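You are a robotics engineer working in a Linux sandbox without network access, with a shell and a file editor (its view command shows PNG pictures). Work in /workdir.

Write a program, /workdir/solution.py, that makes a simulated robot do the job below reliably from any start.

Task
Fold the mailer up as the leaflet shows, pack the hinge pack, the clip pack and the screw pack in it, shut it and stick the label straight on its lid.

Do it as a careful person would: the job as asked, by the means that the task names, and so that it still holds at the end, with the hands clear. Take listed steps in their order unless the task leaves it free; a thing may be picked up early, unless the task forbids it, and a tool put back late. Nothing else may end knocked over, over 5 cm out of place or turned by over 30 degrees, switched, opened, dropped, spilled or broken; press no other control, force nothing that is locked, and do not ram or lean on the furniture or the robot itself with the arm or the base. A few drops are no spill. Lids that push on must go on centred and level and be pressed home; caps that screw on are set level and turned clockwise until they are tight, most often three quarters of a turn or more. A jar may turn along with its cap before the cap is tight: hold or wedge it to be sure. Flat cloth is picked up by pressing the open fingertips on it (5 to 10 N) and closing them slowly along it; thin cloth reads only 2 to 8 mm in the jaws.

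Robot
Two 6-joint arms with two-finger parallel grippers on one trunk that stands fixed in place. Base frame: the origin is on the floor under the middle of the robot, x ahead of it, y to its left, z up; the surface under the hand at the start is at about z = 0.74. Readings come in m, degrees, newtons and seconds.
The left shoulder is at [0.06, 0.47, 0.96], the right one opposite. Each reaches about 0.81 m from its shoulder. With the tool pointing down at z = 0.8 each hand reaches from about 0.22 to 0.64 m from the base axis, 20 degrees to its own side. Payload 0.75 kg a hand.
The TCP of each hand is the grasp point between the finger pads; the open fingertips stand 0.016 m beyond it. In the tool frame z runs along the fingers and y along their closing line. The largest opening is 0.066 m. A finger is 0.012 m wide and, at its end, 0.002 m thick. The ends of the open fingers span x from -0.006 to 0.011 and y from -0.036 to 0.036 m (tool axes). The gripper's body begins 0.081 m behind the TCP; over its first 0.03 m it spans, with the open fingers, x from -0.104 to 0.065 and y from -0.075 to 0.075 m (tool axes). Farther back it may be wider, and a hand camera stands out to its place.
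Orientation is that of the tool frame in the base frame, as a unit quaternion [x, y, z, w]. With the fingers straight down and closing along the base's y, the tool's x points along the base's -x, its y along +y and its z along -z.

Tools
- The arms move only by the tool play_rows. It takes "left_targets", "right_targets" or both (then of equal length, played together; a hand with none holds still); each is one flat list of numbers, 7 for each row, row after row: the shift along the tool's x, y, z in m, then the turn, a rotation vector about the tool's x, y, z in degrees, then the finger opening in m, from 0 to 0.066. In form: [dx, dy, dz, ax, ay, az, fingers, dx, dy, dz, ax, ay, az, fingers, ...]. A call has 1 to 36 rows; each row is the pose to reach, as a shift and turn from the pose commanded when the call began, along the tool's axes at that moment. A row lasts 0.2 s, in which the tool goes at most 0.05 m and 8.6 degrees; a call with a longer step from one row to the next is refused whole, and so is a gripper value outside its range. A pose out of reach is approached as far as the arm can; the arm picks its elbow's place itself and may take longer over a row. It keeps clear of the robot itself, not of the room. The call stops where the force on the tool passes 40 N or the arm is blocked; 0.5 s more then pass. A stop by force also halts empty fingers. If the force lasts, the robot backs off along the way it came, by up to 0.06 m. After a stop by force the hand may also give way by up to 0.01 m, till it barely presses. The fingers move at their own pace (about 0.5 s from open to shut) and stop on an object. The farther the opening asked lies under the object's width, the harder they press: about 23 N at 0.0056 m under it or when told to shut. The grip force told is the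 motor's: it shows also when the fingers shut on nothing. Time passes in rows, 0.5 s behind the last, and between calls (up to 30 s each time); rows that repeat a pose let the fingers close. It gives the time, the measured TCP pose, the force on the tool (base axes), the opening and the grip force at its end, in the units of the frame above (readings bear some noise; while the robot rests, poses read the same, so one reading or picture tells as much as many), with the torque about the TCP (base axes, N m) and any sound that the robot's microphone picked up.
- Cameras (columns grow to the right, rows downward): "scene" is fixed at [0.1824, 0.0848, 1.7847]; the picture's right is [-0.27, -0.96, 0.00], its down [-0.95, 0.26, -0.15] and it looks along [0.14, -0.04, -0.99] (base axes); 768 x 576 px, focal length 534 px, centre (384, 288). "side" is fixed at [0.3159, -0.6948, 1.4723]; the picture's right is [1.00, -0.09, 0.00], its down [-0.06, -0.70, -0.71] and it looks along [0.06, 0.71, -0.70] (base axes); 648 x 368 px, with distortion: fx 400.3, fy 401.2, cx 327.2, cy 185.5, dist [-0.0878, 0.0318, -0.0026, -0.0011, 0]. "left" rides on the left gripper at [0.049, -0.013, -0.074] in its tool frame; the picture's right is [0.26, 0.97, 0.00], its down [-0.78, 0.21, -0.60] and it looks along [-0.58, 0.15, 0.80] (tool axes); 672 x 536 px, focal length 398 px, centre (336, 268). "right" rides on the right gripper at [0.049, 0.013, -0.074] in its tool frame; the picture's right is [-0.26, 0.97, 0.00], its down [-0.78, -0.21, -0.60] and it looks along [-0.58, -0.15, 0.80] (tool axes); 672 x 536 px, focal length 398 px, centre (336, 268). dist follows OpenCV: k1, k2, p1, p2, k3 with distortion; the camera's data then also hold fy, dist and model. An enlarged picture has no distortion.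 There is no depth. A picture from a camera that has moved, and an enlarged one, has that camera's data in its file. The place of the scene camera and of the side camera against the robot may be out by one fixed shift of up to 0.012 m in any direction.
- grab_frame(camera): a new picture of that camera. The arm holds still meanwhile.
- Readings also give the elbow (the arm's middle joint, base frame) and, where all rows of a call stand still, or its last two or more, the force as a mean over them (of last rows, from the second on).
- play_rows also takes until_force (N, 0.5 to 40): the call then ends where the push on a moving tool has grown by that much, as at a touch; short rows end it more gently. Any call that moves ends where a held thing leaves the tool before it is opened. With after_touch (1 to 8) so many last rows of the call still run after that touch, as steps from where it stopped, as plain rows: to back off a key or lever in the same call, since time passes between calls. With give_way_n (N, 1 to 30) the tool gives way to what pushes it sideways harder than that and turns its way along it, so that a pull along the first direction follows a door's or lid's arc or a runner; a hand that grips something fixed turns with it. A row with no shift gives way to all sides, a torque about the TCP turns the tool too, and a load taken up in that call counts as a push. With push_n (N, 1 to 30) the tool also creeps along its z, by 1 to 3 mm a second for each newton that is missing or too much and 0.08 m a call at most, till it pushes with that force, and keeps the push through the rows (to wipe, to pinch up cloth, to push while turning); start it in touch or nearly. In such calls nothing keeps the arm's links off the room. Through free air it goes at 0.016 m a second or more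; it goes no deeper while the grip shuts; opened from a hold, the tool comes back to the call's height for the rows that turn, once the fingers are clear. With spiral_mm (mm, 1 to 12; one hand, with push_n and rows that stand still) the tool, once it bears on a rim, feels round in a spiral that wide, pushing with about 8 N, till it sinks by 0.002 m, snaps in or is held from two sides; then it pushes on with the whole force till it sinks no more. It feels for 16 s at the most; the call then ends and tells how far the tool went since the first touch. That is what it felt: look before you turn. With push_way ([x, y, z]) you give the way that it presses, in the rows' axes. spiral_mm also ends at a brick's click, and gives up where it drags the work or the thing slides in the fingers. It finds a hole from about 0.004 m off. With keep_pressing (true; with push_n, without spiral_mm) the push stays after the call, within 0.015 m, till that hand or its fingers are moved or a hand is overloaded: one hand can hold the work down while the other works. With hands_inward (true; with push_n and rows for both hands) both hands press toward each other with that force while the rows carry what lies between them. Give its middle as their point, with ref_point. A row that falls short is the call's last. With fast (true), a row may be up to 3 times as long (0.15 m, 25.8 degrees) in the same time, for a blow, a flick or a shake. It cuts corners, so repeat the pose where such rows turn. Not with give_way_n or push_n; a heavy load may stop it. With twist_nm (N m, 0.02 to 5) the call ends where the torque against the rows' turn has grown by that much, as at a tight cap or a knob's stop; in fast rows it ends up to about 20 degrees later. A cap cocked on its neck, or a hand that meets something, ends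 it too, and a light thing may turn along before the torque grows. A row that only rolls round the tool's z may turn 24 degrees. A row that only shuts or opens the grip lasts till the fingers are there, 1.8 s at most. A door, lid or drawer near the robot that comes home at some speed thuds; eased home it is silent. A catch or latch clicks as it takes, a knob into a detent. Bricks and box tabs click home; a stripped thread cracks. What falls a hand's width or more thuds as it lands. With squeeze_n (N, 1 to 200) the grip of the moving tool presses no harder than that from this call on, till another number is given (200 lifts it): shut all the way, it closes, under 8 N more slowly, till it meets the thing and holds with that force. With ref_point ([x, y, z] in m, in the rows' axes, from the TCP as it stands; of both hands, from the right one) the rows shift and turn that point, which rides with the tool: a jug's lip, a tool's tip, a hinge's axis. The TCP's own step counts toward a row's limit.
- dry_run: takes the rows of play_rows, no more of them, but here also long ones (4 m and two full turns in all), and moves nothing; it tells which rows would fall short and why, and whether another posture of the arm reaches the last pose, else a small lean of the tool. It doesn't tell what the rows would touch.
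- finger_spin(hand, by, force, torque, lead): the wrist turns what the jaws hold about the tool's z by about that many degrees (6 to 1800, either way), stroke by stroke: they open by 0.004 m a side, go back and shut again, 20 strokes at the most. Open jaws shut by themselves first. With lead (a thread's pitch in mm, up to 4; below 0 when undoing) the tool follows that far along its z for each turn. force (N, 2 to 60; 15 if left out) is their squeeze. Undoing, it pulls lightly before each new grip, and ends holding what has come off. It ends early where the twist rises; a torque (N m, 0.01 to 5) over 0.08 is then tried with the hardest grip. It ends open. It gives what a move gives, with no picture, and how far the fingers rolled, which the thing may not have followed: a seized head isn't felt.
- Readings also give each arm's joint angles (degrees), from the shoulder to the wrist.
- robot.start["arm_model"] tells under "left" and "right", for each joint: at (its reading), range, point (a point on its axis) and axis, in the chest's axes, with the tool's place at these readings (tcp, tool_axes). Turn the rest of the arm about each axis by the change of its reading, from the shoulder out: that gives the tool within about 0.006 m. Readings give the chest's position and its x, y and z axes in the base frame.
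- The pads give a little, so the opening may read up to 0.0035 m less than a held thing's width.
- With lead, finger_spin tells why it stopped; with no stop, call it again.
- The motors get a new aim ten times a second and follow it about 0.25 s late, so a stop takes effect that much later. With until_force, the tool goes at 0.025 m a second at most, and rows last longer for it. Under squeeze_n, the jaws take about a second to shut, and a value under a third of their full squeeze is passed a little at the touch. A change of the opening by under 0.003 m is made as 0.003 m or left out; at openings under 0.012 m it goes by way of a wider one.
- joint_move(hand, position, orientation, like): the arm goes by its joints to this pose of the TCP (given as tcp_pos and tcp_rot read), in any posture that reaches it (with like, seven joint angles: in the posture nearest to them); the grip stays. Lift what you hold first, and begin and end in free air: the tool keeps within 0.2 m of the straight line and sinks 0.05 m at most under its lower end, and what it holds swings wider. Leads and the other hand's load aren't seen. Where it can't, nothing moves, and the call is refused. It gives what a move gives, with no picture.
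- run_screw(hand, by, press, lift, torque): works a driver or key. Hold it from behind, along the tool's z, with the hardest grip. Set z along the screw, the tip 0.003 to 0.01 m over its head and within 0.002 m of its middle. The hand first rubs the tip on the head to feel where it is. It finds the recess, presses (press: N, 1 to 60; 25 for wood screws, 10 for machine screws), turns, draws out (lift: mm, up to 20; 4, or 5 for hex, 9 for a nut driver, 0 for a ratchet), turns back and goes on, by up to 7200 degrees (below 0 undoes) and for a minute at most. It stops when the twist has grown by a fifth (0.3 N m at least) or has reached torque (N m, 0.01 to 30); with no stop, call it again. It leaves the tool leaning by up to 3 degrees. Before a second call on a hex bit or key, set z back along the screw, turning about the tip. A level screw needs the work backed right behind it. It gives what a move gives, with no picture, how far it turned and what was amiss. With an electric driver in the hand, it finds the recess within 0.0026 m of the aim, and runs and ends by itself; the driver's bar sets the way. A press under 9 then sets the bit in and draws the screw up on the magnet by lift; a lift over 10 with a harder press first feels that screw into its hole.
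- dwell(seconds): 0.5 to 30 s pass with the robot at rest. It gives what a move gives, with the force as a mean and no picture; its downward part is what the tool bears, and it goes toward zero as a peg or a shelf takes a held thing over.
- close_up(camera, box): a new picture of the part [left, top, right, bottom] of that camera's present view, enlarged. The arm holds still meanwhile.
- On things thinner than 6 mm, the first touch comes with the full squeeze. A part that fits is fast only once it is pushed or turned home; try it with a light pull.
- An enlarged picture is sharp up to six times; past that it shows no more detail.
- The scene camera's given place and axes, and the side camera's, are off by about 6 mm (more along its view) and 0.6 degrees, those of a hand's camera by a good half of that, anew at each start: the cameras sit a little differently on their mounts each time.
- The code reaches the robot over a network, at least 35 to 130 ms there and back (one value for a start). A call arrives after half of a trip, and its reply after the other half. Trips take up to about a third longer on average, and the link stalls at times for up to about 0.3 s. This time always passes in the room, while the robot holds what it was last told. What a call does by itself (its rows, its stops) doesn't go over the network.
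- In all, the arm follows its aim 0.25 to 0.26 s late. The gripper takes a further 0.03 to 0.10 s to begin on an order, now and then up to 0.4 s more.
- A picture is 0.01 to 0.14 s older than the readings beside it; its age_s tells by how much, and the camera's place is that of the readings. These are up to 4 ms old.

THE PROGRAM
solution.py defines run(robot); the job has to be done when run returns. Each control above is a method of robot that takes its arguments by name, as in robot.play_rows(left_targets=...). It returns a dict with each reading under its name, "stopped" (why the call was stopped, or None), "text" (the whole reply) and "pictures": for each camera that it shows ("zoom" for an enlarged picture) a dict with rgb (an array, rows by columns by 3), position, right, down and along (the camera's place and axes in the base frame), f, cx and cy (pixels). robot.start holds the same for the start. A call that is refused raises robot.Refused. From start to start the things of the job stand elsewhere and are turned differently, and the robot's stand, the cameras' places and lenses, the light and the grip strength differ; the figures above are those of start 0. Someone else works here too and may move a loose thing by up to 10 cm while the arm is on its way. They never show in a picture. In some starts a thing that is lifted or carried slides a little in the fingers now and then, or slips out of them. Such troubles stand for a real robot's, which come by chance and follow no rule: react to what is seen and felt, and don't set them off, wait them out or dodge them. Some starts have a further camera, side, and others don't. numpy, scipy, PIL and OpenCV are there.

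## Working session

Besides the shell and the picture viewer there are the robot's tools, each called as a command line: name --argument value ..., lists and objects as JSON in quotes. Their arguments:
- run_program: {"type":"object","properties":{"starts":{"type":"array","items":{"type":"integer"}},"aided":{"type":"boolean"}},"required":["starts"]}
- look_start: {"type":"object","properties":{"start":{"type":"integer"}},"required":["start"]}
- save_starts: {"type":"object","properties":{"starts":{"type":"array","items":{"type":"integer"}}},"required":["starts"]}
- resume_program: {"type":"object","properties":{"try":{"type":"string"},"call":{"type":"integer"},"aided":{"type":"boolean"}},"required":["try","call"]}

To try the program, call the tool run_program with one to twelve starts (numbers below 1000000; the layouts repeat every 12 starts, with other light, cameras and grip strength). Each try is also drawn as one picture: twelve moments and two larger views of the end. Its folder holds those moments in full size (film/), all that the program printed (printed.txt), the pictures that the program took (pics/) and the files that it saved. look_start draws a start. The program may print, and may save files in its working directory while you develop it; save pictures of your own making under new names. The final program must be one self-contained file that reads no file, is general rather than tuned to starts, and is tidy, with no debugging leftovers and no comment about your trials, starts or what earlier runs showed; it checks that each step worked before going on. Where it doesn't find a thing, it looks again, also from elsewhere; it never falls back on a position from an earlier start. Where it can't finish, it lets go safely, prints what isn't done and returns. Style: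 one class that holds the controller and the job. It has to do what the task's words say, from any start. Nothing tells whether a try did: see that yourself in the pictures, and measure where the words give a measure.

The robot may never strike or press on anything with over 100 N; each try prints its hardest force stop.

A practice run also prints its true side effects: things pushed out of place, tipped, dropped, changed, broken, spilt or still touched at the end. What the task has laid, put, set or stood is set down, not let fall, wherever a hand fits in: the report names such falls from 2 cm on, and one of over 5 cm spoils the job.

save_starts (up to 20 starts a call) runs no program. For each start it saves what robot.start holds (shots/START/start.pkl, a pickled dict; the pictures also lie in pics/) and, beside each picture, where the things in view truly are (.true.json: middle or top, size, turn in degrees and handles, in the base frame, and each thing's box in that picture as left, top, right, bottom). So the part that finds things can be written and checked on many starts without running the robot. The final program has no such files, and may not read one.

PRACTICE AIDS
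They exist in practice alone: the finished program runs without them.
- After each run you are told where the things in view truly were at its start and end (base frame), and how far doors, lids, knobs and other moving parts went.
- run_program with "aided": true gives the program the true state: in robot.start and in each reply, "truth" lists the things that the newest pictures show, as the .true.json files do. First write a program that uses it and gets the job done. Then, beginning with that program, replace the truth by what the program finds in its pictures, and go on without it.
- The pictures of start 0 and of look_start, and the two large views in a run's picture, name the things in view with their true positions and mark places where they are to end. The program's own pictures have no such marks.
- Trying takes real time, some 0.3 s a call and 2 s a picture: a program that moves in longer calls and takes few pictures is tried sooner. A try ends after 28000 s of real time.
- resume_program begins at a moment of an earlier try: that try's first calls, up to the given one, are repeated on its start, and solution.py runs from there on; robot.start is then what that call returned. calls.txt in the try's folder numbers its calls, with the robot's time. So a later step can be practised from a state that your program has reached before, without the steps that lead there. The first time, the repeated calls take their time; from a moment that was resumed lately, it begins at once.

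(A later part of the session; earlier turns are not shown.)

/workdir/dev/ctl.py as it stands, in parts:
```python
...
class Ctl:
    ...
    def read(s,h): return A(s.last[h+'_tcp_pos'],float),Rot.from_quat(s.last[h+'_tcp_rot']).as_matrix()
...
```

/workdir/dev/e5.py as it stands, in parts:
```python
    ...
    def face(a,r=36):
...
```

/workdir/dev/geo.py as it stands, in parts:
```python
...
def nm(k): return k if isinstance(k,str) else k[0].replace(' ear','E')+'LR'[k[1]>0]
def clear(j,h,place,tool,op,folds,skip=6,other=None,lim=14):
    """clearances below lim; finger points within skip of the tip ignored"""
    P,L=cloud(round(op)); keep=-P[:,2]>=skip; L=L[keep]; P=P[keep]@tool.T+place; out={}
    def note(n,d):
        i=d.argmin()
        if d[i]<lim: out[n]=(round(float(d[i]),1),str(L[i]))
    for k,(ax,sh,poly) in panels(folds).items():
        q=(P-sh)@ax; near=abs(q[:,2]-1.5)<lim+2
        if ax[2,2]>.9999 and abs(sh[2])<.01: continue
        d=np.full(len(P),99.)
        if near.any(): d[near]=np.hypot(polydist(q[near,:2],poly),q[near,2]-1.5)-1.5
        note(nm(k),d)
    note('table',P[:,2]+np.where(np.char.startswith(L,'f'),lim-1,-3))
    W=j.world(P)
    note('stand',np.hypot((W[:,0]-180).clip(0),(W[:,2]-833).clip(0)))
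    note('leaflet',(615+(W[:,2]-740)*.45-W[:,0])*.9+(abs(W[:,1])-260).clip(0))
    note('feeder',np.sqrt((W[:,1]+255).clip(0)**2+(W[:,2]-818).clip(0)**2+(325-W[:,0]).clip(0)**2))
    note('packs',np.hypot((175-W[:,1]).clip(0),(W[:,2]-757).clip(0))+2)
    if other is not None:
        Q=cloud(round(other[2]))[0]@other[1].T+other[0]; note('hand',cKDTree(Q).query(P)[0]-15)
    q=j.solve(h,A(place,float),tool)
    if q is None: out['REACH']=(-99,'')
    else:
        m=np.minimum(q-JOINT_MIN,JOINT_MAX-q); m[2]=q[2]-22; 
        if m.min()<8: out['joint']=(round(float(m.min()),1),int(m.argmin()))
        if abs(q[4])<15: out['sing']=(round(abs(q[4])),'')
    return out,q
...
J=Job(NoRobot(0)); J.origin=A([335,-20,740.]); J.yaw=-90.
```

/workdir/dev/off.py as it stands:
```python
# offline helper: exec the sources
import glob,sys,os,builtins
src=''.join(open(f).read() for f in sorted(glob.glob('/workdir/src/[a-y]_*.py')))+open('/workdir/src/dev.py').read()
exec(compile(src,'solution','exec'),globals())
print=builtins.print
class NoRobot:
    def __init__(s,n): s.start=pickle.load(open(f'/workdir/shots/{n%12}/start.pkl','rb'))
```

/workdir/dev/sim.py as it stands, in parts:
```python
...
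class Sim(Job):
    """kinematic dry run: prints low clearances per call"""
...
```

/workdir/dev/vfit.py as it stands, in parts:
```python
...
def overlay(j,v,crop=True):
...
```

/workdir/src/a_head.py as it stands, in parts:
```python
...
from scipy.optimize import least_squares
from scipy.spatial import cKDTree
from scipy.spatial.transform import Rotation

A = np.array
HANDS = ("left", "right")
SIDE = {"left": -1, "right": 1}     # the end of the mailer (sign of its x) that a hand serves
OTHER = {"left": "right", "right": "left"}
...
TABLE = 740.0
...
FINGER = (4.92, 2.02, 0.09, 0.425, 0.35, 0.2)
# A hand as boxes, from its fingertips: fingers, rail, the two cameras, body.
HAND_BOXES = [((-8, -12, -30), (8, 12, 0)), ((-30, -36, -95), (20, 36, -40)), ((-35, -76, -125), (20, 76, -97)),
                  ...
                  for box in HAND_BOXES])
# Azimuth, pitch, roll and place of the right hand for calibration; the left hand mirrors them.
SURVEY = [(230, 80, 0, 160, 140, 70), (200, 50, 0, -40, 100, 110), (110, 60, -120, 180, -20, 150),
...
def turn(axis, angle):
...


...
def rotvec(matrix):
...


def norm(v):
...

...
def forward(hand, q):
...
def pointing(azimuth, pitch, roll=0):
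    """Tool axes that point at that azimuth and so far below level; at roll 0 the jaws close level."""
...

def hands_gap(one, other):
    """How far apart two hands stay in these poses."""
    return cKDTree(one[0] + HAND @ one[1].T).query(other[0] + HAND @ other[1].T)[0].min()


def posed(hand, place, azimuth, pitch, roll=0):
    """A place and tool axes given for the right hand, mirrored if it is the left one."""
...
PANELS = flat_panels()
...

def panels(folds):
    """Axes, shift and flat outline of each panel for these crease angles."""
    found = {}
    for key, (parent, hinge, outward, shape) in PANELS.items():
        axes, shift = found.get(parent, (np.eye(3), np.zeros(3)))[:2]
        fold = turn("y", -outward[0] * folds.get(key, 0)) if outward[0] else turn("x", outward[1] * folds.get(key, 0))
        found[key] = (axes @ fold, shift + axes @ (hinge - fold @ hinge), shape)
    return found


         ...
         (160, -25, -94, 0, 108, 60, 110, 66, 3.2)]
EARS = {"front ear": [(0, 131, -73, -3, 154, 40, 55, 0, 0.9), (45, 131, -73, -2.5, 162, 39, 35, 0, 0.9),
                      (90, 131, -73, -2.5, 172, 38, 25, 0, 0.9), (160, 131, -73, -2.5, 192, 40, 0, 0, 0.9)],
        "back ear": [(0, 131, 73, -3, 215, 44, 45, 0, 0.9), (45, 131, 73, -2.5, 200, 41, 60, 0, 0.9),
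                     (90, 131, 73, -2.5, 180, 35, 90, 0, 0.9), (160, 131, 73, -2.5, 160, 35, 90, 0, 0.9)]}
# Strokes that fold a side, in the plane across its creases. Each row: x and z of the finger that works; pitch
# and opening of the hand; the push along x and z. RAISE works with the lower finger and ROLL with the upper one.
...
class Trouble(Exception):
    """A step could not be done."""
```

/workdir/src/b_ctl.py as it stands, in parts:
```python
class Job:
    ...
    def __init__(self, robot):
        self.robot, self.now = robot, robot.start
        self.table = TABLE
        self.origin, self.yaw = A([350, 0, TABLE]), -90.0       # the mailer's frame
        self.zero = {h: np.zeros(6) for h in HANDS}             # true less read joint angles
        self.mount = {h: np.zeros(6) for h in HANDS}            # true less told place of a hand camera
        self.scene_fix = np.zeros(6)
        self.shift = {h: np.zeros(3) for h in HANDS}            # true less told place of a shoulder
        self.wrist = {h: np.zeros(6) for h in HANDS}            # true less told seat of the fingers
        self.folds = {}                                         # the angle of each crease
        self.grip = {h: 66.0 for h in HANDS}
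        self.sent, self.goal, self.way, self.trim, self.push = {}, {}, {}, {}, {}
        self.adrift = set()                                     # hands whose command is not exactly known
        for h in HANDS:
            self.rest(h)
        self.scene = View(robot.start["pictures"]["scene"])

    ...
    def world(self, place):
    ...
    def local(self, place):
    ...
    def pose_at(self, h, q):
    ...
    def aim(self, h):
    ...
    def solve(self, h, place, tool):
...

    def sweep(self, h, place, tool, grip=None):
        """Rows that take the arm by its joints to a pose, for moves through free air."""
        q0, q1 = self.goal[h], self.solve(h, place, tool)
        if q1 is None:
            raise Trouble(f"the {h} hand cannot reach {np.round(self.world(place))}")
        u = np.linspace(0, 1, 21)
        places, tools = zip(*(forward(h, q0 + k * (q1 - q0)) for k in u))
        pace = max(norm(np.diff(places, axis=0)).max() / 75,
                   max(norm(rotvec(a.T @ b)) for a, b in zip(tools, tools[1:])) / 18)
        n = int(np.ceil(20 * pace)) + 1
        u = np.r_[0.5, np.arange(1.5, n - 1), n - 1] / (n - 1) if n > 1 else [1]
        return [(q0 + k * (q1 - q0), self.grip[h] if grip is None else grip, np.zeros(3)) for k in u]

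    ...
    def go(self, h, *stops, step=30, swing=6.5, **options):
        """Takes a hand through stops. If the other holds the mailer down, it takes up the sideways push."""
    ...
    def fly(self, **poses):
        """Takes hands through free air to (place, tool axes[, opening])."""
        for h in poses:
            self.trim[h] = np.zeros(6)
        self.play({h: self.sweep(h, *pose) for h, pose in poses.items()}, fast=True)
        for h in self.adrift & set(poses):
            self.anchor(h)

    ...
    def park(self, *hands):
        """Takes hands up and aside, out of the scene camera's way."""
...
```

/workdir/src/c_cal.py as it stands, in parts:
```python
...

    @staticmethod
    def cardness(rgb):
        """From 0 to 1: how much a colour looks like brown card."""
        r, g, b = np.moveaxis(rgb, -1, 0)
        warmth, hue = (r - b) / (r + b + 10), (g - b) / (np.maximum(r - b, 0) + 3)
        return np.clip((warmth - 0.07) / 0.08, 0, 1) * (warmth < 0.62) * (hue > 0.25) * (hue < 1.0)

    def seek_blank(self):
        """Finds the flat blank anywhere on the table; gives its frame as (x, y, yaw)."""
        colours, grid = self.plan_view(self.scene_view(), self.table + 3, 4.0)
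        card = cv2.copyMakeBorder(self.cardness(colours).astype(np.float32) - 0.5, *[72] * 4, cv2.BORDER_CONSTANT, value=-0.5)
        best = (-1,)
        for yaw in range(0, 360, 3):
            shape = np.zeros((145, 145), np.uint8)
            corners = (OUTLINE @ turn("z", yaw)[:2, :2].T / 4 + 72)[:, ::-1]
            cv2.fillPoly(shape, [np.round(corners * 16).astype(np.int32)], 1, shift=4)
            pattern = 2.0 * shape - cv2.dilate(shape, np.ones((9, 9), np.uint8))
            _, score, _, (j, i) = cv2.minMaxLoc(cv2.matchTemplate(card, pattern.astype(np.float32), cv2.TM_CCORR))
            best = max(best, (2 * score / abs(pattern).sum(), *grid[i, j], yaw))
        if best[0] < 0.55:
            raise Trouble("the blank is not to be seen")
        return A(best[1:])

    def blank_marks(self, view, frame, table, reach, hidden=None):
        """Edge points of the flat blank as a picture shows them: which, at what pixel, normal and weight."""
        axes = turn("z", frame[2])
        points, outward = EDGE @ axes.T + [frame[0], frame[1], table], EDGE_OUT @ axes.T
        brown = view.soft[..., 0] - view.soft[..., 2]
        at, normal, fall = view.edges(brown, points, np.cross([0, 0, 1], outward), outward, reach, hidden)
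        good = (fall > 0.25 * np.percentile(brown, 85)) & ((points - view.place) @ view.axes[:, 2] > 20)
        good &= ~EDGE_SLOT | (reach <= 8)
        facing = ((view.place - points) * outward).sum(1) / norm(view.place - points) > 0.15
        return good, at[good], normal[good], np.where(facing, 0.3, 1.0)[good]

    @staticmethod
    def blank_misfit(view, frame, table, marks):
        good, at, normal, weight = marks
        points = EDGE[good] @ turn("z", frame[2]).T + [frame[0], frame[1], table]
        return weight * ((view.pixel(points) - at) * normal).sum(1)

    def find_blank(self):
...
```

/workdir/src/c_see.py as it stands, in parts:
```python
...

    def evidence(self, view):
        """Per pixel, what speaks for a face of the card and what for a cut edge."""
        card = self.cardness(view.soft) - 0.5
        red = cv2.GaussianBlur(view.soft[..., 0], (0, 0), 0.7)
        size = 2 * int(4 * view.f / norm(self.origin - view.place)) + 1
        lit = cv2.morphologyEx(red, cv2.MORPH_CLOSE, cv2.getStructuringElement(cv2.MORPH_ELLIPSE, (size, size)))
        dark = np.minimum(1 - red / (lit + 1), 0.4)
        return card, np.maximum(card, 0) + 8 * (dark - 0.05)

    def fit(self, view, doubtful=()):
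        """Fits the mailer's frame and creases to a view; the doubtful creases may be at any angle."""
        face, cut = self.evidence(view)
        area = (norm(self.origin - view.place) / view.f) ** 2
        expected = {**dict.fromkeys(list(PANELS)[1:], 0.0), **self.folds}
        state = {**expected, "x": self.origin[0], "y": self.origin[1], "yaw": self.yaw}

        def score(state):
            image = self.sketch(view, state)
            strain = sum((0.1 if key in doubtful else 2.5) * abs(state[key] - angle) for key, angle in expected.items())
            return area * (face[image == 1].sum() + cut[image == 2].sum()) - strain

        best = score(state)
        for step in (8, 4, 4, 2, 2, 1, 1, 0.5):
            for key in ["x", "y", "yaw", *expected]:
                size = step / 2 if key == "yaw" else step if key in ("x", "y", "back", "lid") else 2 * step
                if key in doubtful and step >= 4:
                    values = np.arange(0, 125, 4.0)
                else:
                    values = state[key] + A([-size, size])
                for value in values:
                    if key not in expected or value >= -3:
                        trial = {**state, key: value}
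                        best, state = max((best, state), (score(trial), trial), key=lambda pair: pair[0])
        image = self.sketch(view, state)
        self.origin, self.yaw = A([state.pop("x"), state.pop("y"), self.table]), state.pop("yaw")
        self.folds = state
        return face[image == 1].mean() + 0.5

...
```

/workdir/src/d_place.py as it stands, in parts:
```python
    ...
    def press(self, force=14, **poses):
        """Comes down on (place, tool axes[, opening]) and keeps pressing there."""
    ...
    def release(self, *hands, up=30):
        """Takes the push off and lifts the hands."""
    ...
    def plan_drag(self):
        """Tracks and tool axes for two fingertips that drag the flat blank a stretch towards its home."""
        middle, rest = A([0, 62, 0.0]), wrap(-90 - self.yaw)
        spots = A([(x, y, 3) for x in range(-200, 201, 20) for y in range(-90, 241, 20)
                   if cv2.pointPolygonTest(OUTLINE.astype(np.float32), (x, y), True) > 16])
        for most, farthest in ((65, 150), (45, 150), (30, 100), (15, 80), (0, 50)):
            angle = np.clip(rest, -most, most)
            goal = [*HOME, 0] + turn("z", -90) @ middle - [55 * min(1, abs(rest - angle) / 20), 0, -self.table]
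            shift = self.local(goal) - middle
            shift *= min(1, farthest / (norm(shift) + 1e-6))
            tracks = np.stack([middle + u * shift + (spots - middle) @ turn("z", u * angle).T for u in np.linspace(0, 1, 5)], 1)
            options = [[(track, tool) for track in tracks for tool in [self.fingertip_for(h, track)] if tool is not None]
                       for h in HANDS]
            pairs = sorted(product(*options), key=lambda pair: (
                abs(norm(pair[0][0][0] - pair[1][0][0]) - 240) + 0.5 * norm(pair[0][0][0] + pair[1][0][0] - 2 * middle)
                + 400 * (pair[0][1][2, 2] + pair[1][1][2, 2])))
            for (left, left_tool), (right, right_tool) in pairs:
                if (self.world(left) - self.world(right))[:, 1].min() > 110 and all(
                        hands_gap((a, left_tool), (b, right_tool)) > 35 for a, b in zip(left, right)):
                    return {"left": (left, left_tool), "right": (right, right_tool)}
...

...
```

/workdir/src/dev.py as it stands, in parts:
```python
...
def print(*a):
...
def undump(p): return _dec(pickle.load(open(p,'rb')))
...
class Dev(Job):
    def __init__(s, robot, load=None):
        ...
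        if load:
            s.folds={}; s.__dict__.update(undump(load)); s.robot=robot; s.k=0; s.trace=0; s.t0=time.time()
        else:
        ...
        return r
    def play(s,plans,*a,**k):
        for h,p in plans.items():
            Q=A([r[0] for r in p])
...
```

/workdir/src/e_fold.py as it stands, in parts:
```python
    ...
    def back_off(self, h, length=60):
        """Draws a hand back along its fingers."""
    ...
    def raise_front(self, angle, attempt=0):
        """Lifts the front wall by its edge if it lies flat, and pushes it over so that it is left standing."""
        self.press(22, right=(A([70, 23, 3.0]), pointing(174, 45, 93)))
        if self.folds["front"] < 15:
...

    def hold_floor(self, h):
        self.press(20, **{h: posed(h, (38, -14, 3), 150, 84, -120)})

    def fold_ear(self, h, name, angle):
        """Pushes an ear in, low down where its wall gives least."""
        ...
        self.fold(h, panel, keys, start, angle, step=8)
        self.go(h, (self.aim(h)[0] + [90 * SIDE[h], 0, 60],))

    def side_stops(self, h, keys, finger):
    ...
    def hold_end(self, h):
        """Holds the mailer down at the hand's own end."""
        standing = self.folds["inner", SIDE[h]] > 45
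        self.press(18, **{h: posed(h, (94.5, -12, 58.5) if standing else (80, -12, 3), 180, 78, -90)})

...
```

```bash
cd /workdir && python3 - <<'EOF'
p='src/a_head.py'; s=open(p).read()
i=s.index('EARS = {'); k=s.index('# Strokes that fold a side')
s=s[:i]+'''EARS = {"front ear": [(0, 133, -81, -3, 178, 42, 120, 0, 0.9), (45, 133, -81, -2.5, 172, 41, 120, 0, 0.9),
                      (90, 133, -81, -2.5, 174, 41, 115, 0, 0.9), (120, 133, -81, -2.5, 180, 44, 105, 0, 0.9),
                      (150, 133, -81, -2.5, 188, 44, 120, 0, 0.9)],
        "back ear": [(0, 133, 81, -3, 202, 47, 100, 0, 0.9), (45, 133, 81, -2.5, 188, 40, 100, 0, 0.9),
                     (90, 133, 81, -2.5, 172, 39, 80, 0, 0.9), (150, 133, 81, -2.5, 157, 39, 80, 0, 0.9)]}
'''+s[k:]
i=s.index('# A hand as boxes'); k=s.index('# Azimuth, pitch, roll and place of the right hand for calib')
s=s[:i]+'''# A hand as boxes, from its fingertips: three stretches of the shut fingers, rail, the two cameras, body.
HAND_BOXES = A([((-10, -9, -20), (8, 9, 0)), ((-20, -20, -50), (14, 20, -20)), ((-30, -36, -97), (20, 36, -50)),
                ((-35, -76, -125), (20, 76, -97)), ((30, -24, -112), (64, 24, -82)), ((-115, -22, -160), (-40, 22, -97)),
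                ((-38, -32, -250), (38, 32, -125))])
HAND = np.vstack([np.stack(np.meshgrid(*(np.linspace(a, b, 2 + (b - a) // 20) for a, b in zip(*box))), -1).reshape(-1, 3)
                  for box in HAND_BOXES])
# What stands round the work place: the edge of the robot's stand and the leaflet.
ROOM = A([(180, y, 833) for y in range(-600, 600, 15)]
         + [(615 + 0.45 * z, y, TABLE + z) for y in range(-300, 300, 20) for z in range(0, 260, 20)])
'''+s[k:]
s=s.replace('''def hands_gap(one, other):
    """How far apart two hands stay in these poses."""
    return cKDTree(one[0] + HAND @ one[1].T).query(other[0] + HAND @ other[1].T)[0].min()
''','''def clearance(points, place, tool, opening=0):
    """How far a hand in this pose stays from the nearest of these points."""
    points = (points - place) @ tool
    wider = np.outer([1, 1, 1, 0, 0, 0, 0], [0, opening / 2, 0])
    beyond = np.maximum(HAND_BOXES[:, 0] - wider - points[:, None], points[:, None] - HAND_BOXES[:, 1] - wider)
    return norm(beyond.clip(0)).min()
''')
s=s.replace('from scipy.spatial import cKDTree\n','')
s=s.replace('''def panels(folds):''','''def dots(shape, pitch):
    """Points that cover a polygon."""
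    low, high = shape.min(0), shape.max(0)
    grid = product(*(np.linspace(a, b, 2 + int((b - a) / pitch)) for a, b in zip(low, high)))
    return A([*shape, *(p for p in grid if cv2.pointPolygonTest(shape.astype(np.float32), p, True) > -1)])


DOTS = {key: dots(shape, 12) for key, (*_, shape) in PANELS.items()}


def panels(folds):''')
open(p,'w').write(s)
p='src/d_place.py'; s=open(p).read()
s=s.replace("hands_gap((a, left_tool), (b, right_tool)) > 35","clearance(a + HAND @ left_tool.T, b, right_tool) > 32")
open(p,'w').write(s)
p='src/b_ctl.py'; s=open(p).read()
i=s.index('    def sweep('); k=s.index('    def play(')
s=s[:i]+'''    @staticmethod
    def sweep(h, q0, q1):
        """Joint angles, row by row, of a quick move through free air."""
        places, tools = zip(*(forward(h, q) for q in np.linspace(q0, q1, 11)))
        pace = max(norm(np.diff(places, axis=0)).max() / 72,
                   max(norm(rotvec(a.T @ b)) for a, b in zip(tools, tools[1:])) / 17)
        n = int(np.ceil(10 * pace)) + 1
        return [q0 + u * (q1 - q0) for u in (np.r_[0.5, np.arange(1.5, n - 1), n - 1] / (n - 1) if n > 1 else [1])]

    def obstacles(self, h):
        """Points on all that a hand has to keep clear of."""
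        card = np.vstack([DOTS[key] @ axes[:, :2].T + shift + 1.5 * axes[:, 2]
                          for key, (axes, shift, _) in panels(self.folds).items()])
        place, tool = self.aim(OTHER[h])
        return np.vstack([card[card[:, 2] > 6], place + HAND @ tool.T, self.local(self.room)])

    def route(self, h, place, tool, grip=None):
        """Rows that take the arm by its joints to a pose, with a detour where the direct way is not clear."""
        grip = self.grip[h] if grip is None else grip
        start, goal, points = self.goal[h], self.solve(h, place, tool), self.obstacles(h)
        if goal is None:
            raise Trouble(f"the {h} hand cannot reach {np.round(self.world(place))}")

        def near(q):
            place, tool = self.pose_at(h, q)
            ways = [(0, 0, 70), (0, -50, 90), (90 * SIDE[h], -30, 60), -90 * tool[:, 2], (0, -40, 170), (120 * SIDE[h], -60, 150)]
            return [q] + [v for v in (self.solve(h, place + way, tool) for way in ways) if v is not None]

        def risk(q0, q1):
            count = 2 + int(abs(q1 - q0).max() / 3)
            poses = [self.pose_at(h, q) for q in np.linspace(q0, q1, count)[1:-1]]
            return sum(max(0, 22 - min(clearance(points, *pose, max(grip, self.grip[h])), pose[0][2] + 5)) ** 2 / 20
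                       for pose in poses) + abs(q1 - q0).max() / 30

        legs = [(start, goal)]
        if risk(start, goal) > abs(goal - start).max() / 30 + 3:
            outs, ins = ([(risk(q, v), v) for v in near(q)] for q in (start, goal))
            (_, out), (_, into) = min(product(outs, ins), key=lambda p: p[0][0] + p[1][0] + risk(p[0][1], p[1][1]))
            legs = [(a, b) for a, b in ((start, out), (out, into), (into, goal)) if a is not b]
        rows = [q for a, b in legs for q in [*self.sweep(h, a, b), b]][:-1]
        return [(q, grip, np.zeros(3)) for q in rows]

'''+s[k:]
s=s.replace("self.play({h: self.sweep(h, *pose) for h, pose in poses.items()}, fast=True)","self.play({h: self.route(h, *pose) for h, pose in poses.items()}, fast=True)")
s=s.replace('''        self.grip = {h: 66.0 for h in HANDS}
''','''        self.room = ROOM                                        # points on other things, in the base frame
        self.grip = {h: 66.0 for h in HANDS}
''')
open(p,'w').write(s)
p='src/e_fold.py'; s=open(p).read()
s=s.replace("right=(A([70, 23, 3.0]), pointing(174, 45, 93))","right=(A([72, 15, 3.0]), pointing(174, 45, 93))")
s=s.replace('''        self.press(18, **{h: posed(h, (94.5, -12, 58.5) if standing else (80, -12, 3), 180, 78, -90)})''',
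'''        place, tool = posed(h, (94.5, -14, 58.5) if standing else (80, -14, 3), 180, 78, -90)
        self.press(18, **{h: (place, turn("x", 6) @ tool)})''')
s=s.replace('''        self.go(h, (self.aim(h)[0] + [90 * SIDE[h], 0, 60],))
''','''        self.back_off(h, 70)
''')
s=s.replace('''    def hold_floor(self, h):
        self.press(20, **{h: posed(h, (38, -14, 3), 150, 84, -120)})

''','')
open(p,'w').write(s)
p='src/dev.py'; s=open(p).read()
s=s.replace("s.folds={}; s.__dict__.update(undump(load))","s.folds={}; s.room=ROOM; s.__dict__.update(undump(load))")
open(p,'w').write(s)
EOF
sed -i 's/^exec(open(.\/workdir\/dev\/off.py.).read())/&\nfrom scipy.spatial import cKDTree/' dev/geo.py
cat > tmp/s2.py <<'EOF'
exec(open('/workdir/dev/sim.py').read())
t0=time.time()
s=Sim(380,{'back':87,('wing',-1):13}); s.raise_front(142); print('--'); s.park(*HANDS)
s.hold_end('right')
for n in EARS: s.fold_ear('left',n,146)
s.release('right'); s.park(*HANDS); print(time.time()-t0)
EOF
python3 tmp/s2.py | cut -c1-170
```

```text
fly<press:781<raise_front:971 r:feeder=4.3(rail,9/10) r:wingR=8.5(d405,10/10) [ 36.  35. 110.  87.  32. -32.]
press:782<raise_front:971<<module>:3 r:wingR=7.3(rail,2/2) r:lid=8.5(rail,2/2) [ 36.  39. 109.  92.  32. -38.]
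press:784<raise_front:971<<module>:3 r:lid=8.1(rail,1/7) r:wingR=6.9(rail,1/7) [ 36.  40. 109.  94.  32. -40.]
go<crank:916<raise_front:973 l:hand=9.7(cam,2/2) r:lid=8.1(rail,1/2) r:wingR=6.9(rail,1/2) r:hand=9.7(cam,2/2) [ 70.  60.  49. -11.  68. 164.] [ 36.  40. 109.  94.  32. -
go<crank:918<raise_front:973 l:hand=8.1(cam,3/4) r:lid=8.1(rail,1/4) r:wingR=6.9(rail,1/4) r:hand=8.1(cam,3/4) [ 70.  60.  48. -11.  68. 164.] [ 36.  40. 109.  94.  32. -
go<crank:920<raise_front:973 l:hand=0.3(cam,4/4) r:lid=8.1(rail,1/4) r:wingR=6.9(rail,1/4) r:hand=0.3(cam,4/4) [ 69.  61.  47. -11.  68. 163.] [ 36.  40. 109.  94.  32. -
go<crank:921<raise_front:973 l:hand=0.3(cam,1/2) r:lid=8.1(rail,1/2) r:wingR=6.9(rail,1/2) r:hand=0.3(cam,1/2) [ 69.  61.  47. -11.  68. 163.] [ 36.  40. 109.  94.  32. -
go<crank:922<raise_front:973 l:hand=0.3(cam,1/2) r:lid=8.1(rail,1/2) r:wingR=6.9(rail,1/2) r:hand=0.3(cam,1/2) [ 69.  61.  47. -11.  68. 163.] [ 36.  40. 109.  94.  32. -
go<crank:930<raise_front:973 l:hand=-3.7(f-72,18/18) r:lid=8.1(rail,1/18) r:wingR=6.9(rail,1/18) r:hand=-3.7(rail,18/18) [ 68.  60.  42. -11.  74. 161.] [ 36.  40. 109.  
crank 6.5 0.0 0.0 [0. 0. 0.] False
go<crank:933<raise_front:973 l:hand=-3.7(f-72,1/4) r:lid=8.1(rail,1/4) r:wingR=6.9(rail,1/4) r:hand=-3.7(rail,1/4) [ 70.  57.  48. -11.  72. 163.] [ 36.  40. 109.  94.  3
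go<raise_front:979<<module>:3 r:lid=8.1(rail,1/3) r:wingR=6.9(rail,1/3) [ 67.  47.  76.  -7.  45. 161.] [ 36.  40. 109.  94.  32. -40.]
go<raise_front:981<<module>:3 l:front=-1.2(f+18,3/3) r:lid=8.1(rail,1/3) r:wingR=6.9(rail,1/3) [ 65.  48.  74.  -7.  46. 159.] [ 36.  40. 109.  94.  32. -40.]
go<swing:880<fold:901 r:lid=8.1(rail,1/25) r:wingR=6.9(rail,1/25) l:hand=2.6(cam,25/25) r:hand=2.6(rail,25/25) l:joint=4(5,25/25) [ 63.  48.  71. -25.  43. 171.] [ 36.  4
go<fold:906<fold:17 l:hand=2.6(cam,1/9) l:joint=4(5,1/9) r:lid=8.1(rail,1/9) r:wingR=6.9(rail,1/9) r:hand=2.6(rail,1/9) [ 62.  47.  68.  -6.  51. 156.] [ 36.  40. 109.  9
go<raise_front:983<<module>:3 r:lid=8.1(rail,1/2) r:frontER=1.4(cam,1/2) r:wingR=6.9(rail,1/2) [ 63.  43.  67.  -6.  57. 155.] [ 36.  40. 109.  94.  32. -40.]
release:794<raise_front:984<<module>:3 r:lid=8.1(rail,1/7) r:frontER=1.4(cam,1/7) r:wingR=6.9(rail,1/7) [ 36.  38. 109.  92.  32. -37.]
--
go<fold_ear:993<<module>:5 l:frontEL=-0.9(f-18,5/5) [ 38.  30. 128. 110.  37. -32.] [  49.   36.  100.    6.   31. -136.]
go<fold_ear:993<<module>:5 l:backEL=7.7(f-15,5/5) [ 26.  48.  81.  52.  60. -17.] [  49.   36.  100.    6.   31. -136.]
16.19538116455078
```

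```bash
cd /workdir && sed -i "s/(W\[:,1\]+255)/(W[:,1]+266)/" dev/geo.py; cat dev/vfit.py; ls runs/050_start4/g*
```

```text
# usage: vfit.py glob  -- refit gallery pictures
exec(open('/workdir/dev/geo.py').read())
import glob,time
def overlay(j,v,crop=True):
    st={**j.folds,'x':j.origin[0],'y':j.origin[1],'yaw':j.yaw}; im=j.sketch(v,st); o=v.rgb[:,:,::-1].copy()
    e=cv2.morphologyEx((im>0).astype(np.uint8),cv2.MORPH_GRADIENT,np.ones((2,2),np.uint8))>0
    o[e]=(o[e]*.3+A([0,180,0])).astype(np.uint8); o[im==2]=(o[im==2]*.6+A([100,0,100])).astype(np.uint8); return o
if __name__=='__main__':
  ims=[]
  for f in [f for g in sys.argv[1:] for f in sorted(glob.glob('/workdir/runs/'+g))]:
    d=undump(f); J.origin,J.yaw,J.folds,J.table=d['origin'],d['yaw'],dict(d['folds']),d['table']; t=time.time()
    q=J.fit(d['view'],d.get('doubt',('back',)))
    m=d['T']['mailer']
    print(f[14:],f'{time.time()-t:.1f}s q={q:.3f}',(J.origin-1000*A(m['centre']))[:2].round(1),round(J.yaw-m['yaw'],1),' '.join(f"{nm(k)}={a:.0f}({d['true'].get(k,np.nan):.0f})" for k,a in J.folds.items() if abs(a)>.9 or abs(d['true'].get(k,0))>1.5))
    ims.append(cv2.resize(overlay(J,d['view']),(640,480),interpolation=cv2.INTER_AREA))
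  sheet(ims[-4:],2)
runs/050_start4/g01_front.pkl
runs/050_start4/g04_ears.pkl
runs/050_start4/g10_side.pkl
```

```bash
cd /workdir && cat > tmp/s4.py <<'EOF'
import sys; sys.argv=sys.argv[:1]
exec(open('/workdir/dev/vfit.py').read().split("if __name__")[0])
d=undump('/workdir/runs/050_start4/g04_ears.pkl'); J.origin,J.yaw,J.folds,J.table=d['origin'],d['yaw'],dict(d['folds']),d['table']
v=d['view']; J.fit(v,d['doubt']); print(J.origin,J.yaw,v.rgb.shape,v.f,d['true'])
o=overlay(J,v); face,cut=J.evidence(v)
a=cv2.resize(o[130:480,90:680],None,fx=2.4,fy=2.4,interpolation=cv2.INTER_NEAREST)
b=cv2.resize(np.clip((face[130:480,90:680]+.5)*255,0,255).astype(np.uint8),None,fx=1.2,fy=1.2); c=cv2.resize(np.clip(cut[130:480,90:680]*80+60,0,255).astype(np.uint8),None,fx=1.2,fy=1.2)
cv2.imwrite('tmp/a.png',np.vstack([a,cv2.cvtColor(np.hstack([b,c]),cv2.COLOR_GRAY2BGR)]))
EOF
python3 tmp/s4.py
```

```text
[378.   -14.   739.87] -90.5 (576, 768, 3) 1353.8 {('wing', -1): 12.6, ('top', -1): 0.3, ('inner', -1): -0.0, ('front ear', 1): -1.0, ('back ear', 1): -1.2, ('wing', 1): 0.1, ('outer', 1): 0.0, ('top', 1): 0.1, ('inner', 1): 0.0}
```

View /workdir/tmp/a.png

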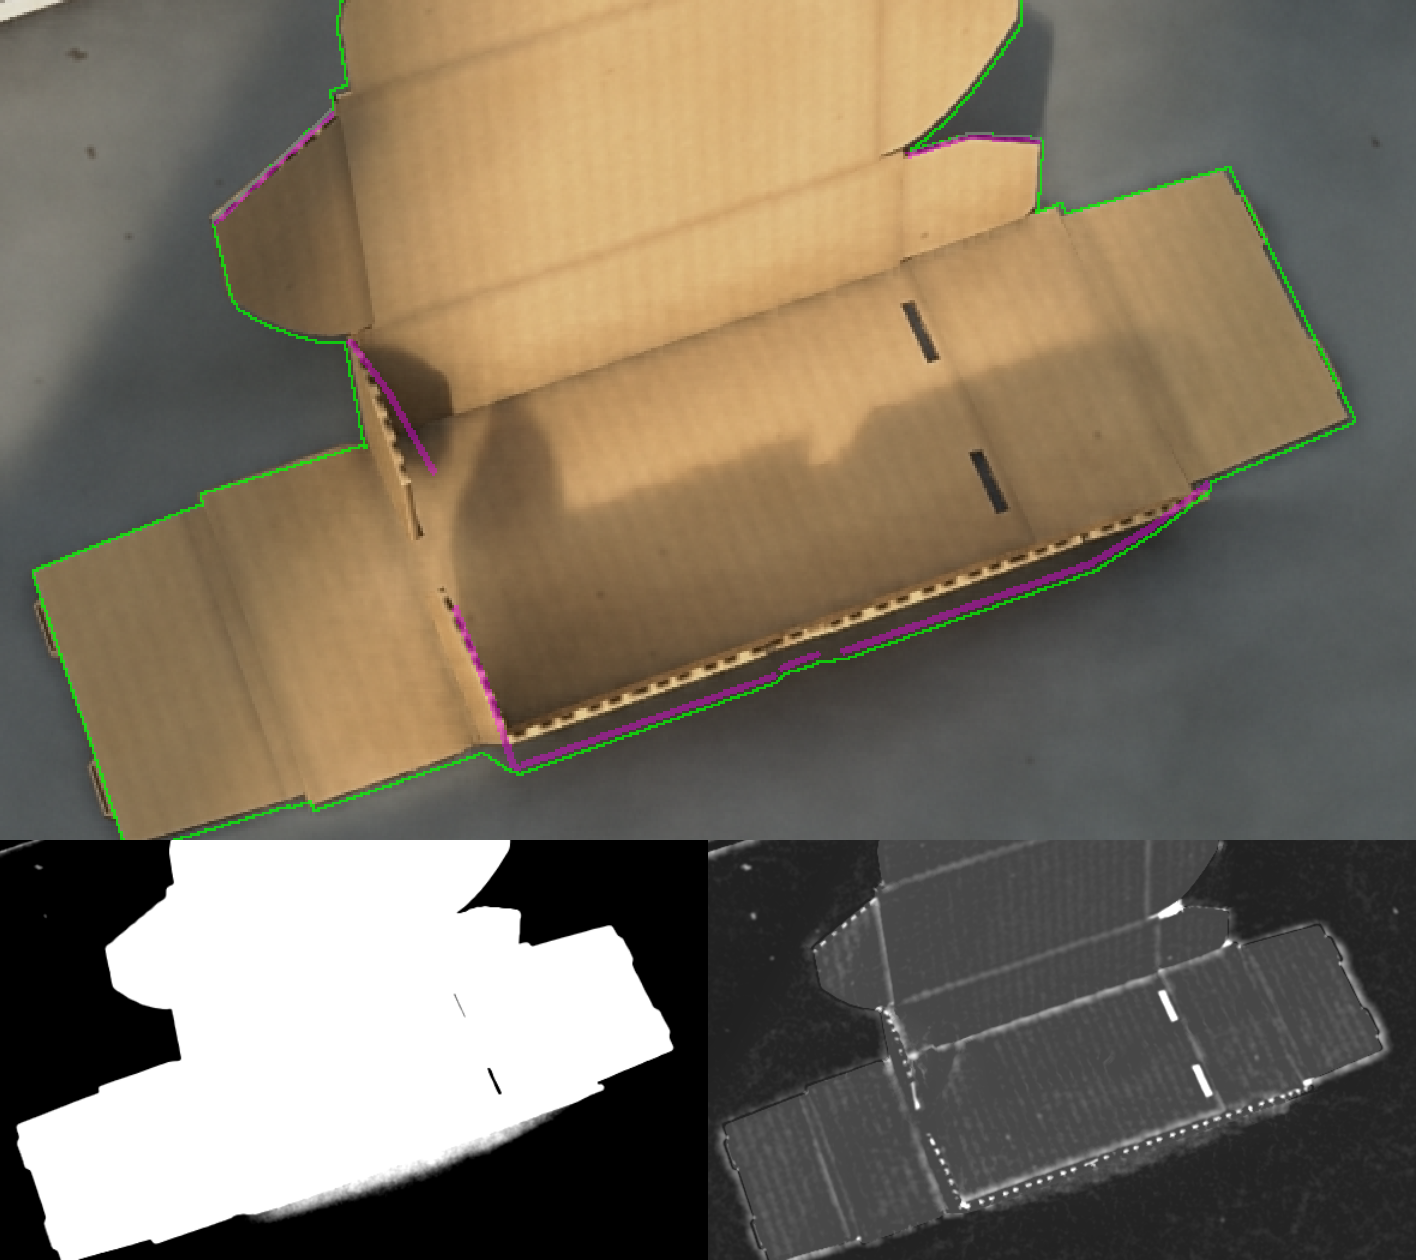

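```bash
cd /workdir && python3 - <<'EOF'
p='src/c_see.py'; s=open(p).read()
i=s.index('    def evidence('); k=s.index('    def fit(')
s=s[:i]+'''    def evidence(self, view):
        """Per pixel, what speaks for a face of the card, and what for the dashes of a cut edge."""
        red, blue = view.soft[..., 0], view.soft[..., 2]
        warmth, rough = (red - blue) / (red + blue + 10), self.cardness(view.soft) > 0.5
        card, table = np.median(warmth[rough]), np.median(warmth[~rough])
        face = np.clip(((warmth - table) / (card - table) - 0.68) / 0.3, -0.5, 0.5) * rough - 0.5 * ~rough
        grey = view.soft.mean(2)
        dashes = np.sqrt(cv2.cornerMinEigenVal(grey, 5).clip(0)) / (cv2.blur(grey, (7, 7)) + 25)
        return face, np.maximum(face, 0) + np.minimum(dashes / 0.012, 3) * rough - 0.6

'''+s[k:]
s=s.replace("values = np.arange(0, 125, 4.0)","values = np.arange(0, 125, 2.0)")
open(p,'w').write(s)
EOF
python3 tmp/s4.py; python3 dev/vfit.py '04[2-9]*/g*' '05*/g*' ; python3 tmp/s4.py
```

```text
[380.5  -14.5  739.87] -90.5 (576, 768, 3) 1353.8 {('wing', -1): 12.6, ('top', -1): 0.3, ('inner', -1): -0.0, ('front ear', 1): -1.0, ('back ear', 1): -1.2, ('wing', 1): 0.1, ('outer', 1): 0.0, ('top', 1): 0.1, ('inner', 1): 0.0}
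042_start4/g01_flat.pkl 0.9s q=0.986 [-2.7 -4.4] -1.0 front=7(nan) frontER=-1(0) backER=-2(0) wingL=1(nan) wingR=-2(nan) outerL=-1(0) outerR=-1(0) topL=2(-0)
042_start4/g02_lifted.pkl 1.2s q=0.988 [-3.7 -2.9] -0.8 front=12(nan) back=40(nan) lid=2(nan) frontEL=1(nan) frontER=-1(0) backEL=9(nan) wingL=19(nan) outerL=-1(0) topL=-2(-0) topR=7(-0) innerL=7(-0)
043_start4/g01_flat.pkl 1.5s q=0.986 [-2.7 -4.4] -1.0 front=7(nan) frontER=-1(0) backER=-2(0) wingL=1(nan) wingR=-2(nan) outerL=-1(0) outerR=-1(0) topL=2(-0)
043_start4/g02_lifted.pkl 1.6s q=0.988 [-3.7 -3.9] -0.8 front=12(nan) back=46(nan) tuck=-2(nan) backEL=1(nan) backER=1(0) wingL=16(nan) wingR=-1(0) outerL=1(0) topL=1(-0) topR=1(-0)
043_start4/g03_creased.pkl 1.5s q=0.987 [ 1.3 -4.9] -1.0 front=-2(nan) back=80(nan) tuck=-3(nan) backEL=6(nan) backER=4(-1) wingL=14(13) outerL=-3(nan) outerR=-2(0) topL=-3(-0) innerL=-1(-0)
043_start4/g04_creased.pkl 1.4s q=0.983 [ 3.3 -3.9] -0.8 front=-3(nan) back=84(nan) tuck=-1(nan) frontER=2(1) backEL=9(nan) backER=8(-1) wingL=18(13) wingR=3(0) outerL=-3(nan) outerR=-2(0) topL=-3(-0) innerL=-2(-0)
044_start4/g01_start.pkl 1.5s q=0.983 [ 2.3 -3.9] -1.0 front=-3(nan) back=84(nan) lid=-1(nan) tuck=1(nan) frontER=3(1) backEL=7(nan) backER=5(-1) wingL=17(13) wingR=2(0) outerL=-3(nan) outerR=-1(0) topL=-3(-0) topR=-1(-0)
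044_start4/g02_brought.pkl 0.8s q=0.986 [-3. -5.] -0.5 front=5(nan) back=78(nan) lid=-1(nan) tuck=5(nan) frontEL=1(nan) backEL=2(nan) wingL=18(13) wingR=5(0) outerL=-2(nan) topR=-2(0) innerR=-1(0)
046_start4/g01_front.pkl 1.5s q=0.985 [-3. -5.] -0.5 front=80(nan) back=78(nan) lid=-2(nan) tuck=4(nan) frontEL=3(-1) backEL=-2(nan) backER=2(-1) wingL=18(nan) wingR=5(0) outerL=2(nan) topL=-3(0) innerL=-2(-0) innerR=-3(0)
046_start4/g02_front.pkl 1.5s q=0.976 [-5.  -5.5] 0.0 front=94(nan) back=78(nan) lid=-2(nan) frontEL=-3(-28) frontER=-2(-28) backEL=-3(nan) backER=-1(-1) wingL=10(nan) wingR=1(0) outerL=9(nan) outerR=1(0) topL=-3(0) innerL=-2(-0) innerR=-3(0)
050_start4/g01_front.pkl 1.5s q=0.984 [-3.  -5.5] -0.5 front=84(nan) back=78(nan) lid=-2(nan) tuck=4(nan) frontER=-2(-1) backEL=1(nan) backER=2(nan) wingL=18(13) wingR=5(0) outerR=-1(0) topL=-2(0) innerR=-1(0)
050_start4/g04_ears.pkl 2.3s q=0.989 [-1.5 -5.5] -0.5 front=72(nan) back=70(nan) lid=2(nan) tuck=1(nan) frontEL=86(nan) backEL=90(nan) backER=6(-1) wingL=18(13) wingR=4(0) topR=-2(0) innerL=1(-0) innerR=-1(0)
050_start4/g10_side.pkl 0.9s q=0.983 [-7. -5.] 0.0 front=79(nan) back=70(nan) tuck=5(nan) frontEL=90(nan) frontER=-1(-1) backEL=119(nan) backER=-2(-1) wingL=18(13) wingR=6(0) outerL=79(nan) outerR=3(0) topL=114(31) topR=-3(0) innerL=106(58) innerR=-2(0)
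[380.5  -14.5  739.87] -90.5 (576, 768, 3) 1353.8 {('wing', -1): 12.6, ('top', -1): 0.3, ('inner', -1): -0.0, ('front ear', 1): -1.0, ('back ear', 1): -1.2, ('wing', 1): 0.1, ('outer', 1): 0.0, ('top', 1): 0.1, ('inner', 1): 0.0}
```

View /workdir/tmp/a.png

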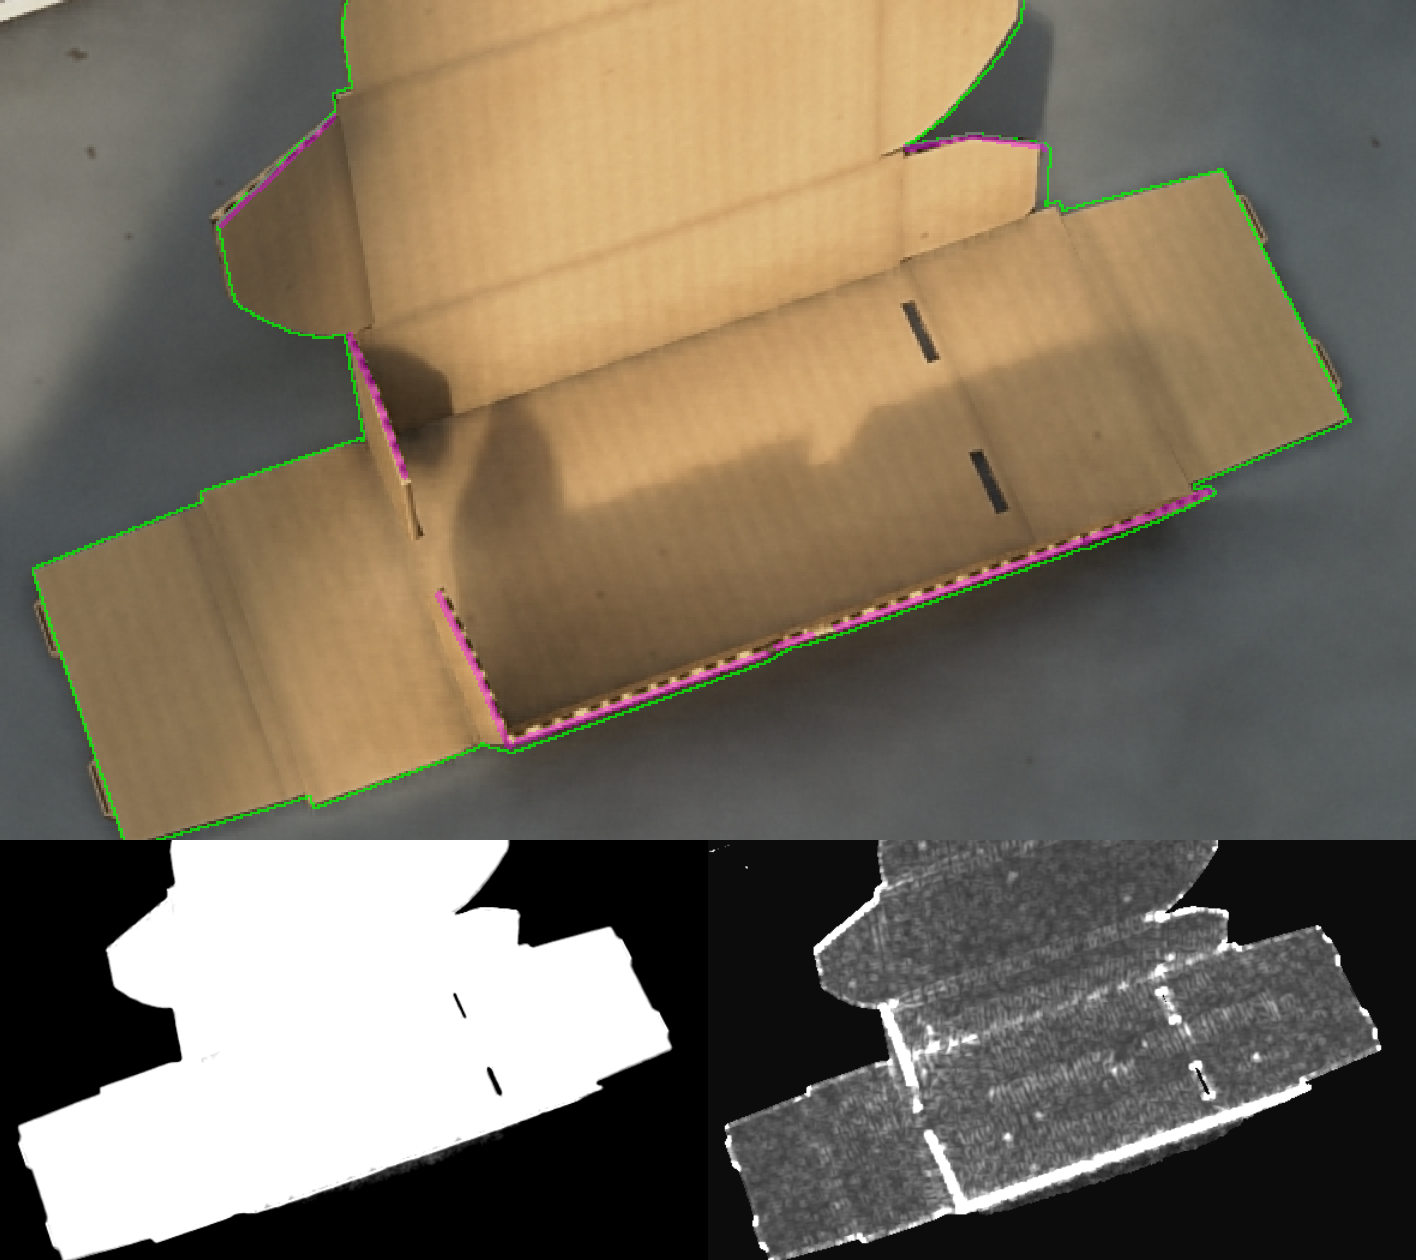

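```bash
cd /workdir && cat > tmp/s4.py <<'EOF'
import sys; fs=sys.argv[1:]; sys.argv=sys.argv[:1]
exec(open('/workdir/dev/vfit.py').read().split("if __name__")[0])
rows=[]
for f in fs:
    d=undump('/workdir/runs/'+f); J.origin,J.yaw,J.folds,J.table=d['origin'],d['yaw'],dict(d['folds']),d['table']
    v=d['view']; J.fit(v,d.get('doubt',('back',))); print(J.origin,J.yaw,{nm(k):round(a) for k,a in J.folds.items() if abs(a)>1})
    o=overlay(J,v); face,cut=J.evidence(v); S=(slice(60,500),slice(60,700))
    b=np.clip((face[S]+.5)*255,0,255).astype(np.uint8); c=np.clip(cut[S]*60+60,0,255).astype(np.uint8)
    rows.append(np.hstack([o[S],cv2.cvtColor(np.hstack([b,c]),cv2.COLOR_GRAY2BGR)]))
cv2.imwrite('tmp/a.png',np.vstack(rows))
EOF
python3 tmp/s4.py 044_start4/g01_start.pkl 050_start4/g01_front.pkl 050_start4/g10_side.pkl
```

```text
[346.31  -9.92 739.87] -93.01819261287577 {'front': -3, 'back': 84, 'frontER': 3, 'backEL': 7, 'backER': 5, 'wingL': 17, 'wingR': 2, 'outerL': -3, 'topL': -3}
[380.   -13.5  739.87] -90.5 {'front': 84, 'back': 78, 'lid': -2, 'tuck': 4, 'frontER': -2, 'backER': 2, 'wingL': 18, 'wingR': 5, 'topL': -2}
[378.   -15.   739.87] -91.0 {'front': 79, 'back': 70, 'tuck': 5, 'frontEL': 90, 'frontER': -1, 'backEL': 119, 'backER': -2, 'wingL': 18, 'wingR': 6, 'outerL': 79, 'outerR': 3, 'topL': 114, 'topR': -3, 'innerL': 106, 'innerR': -2}
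```

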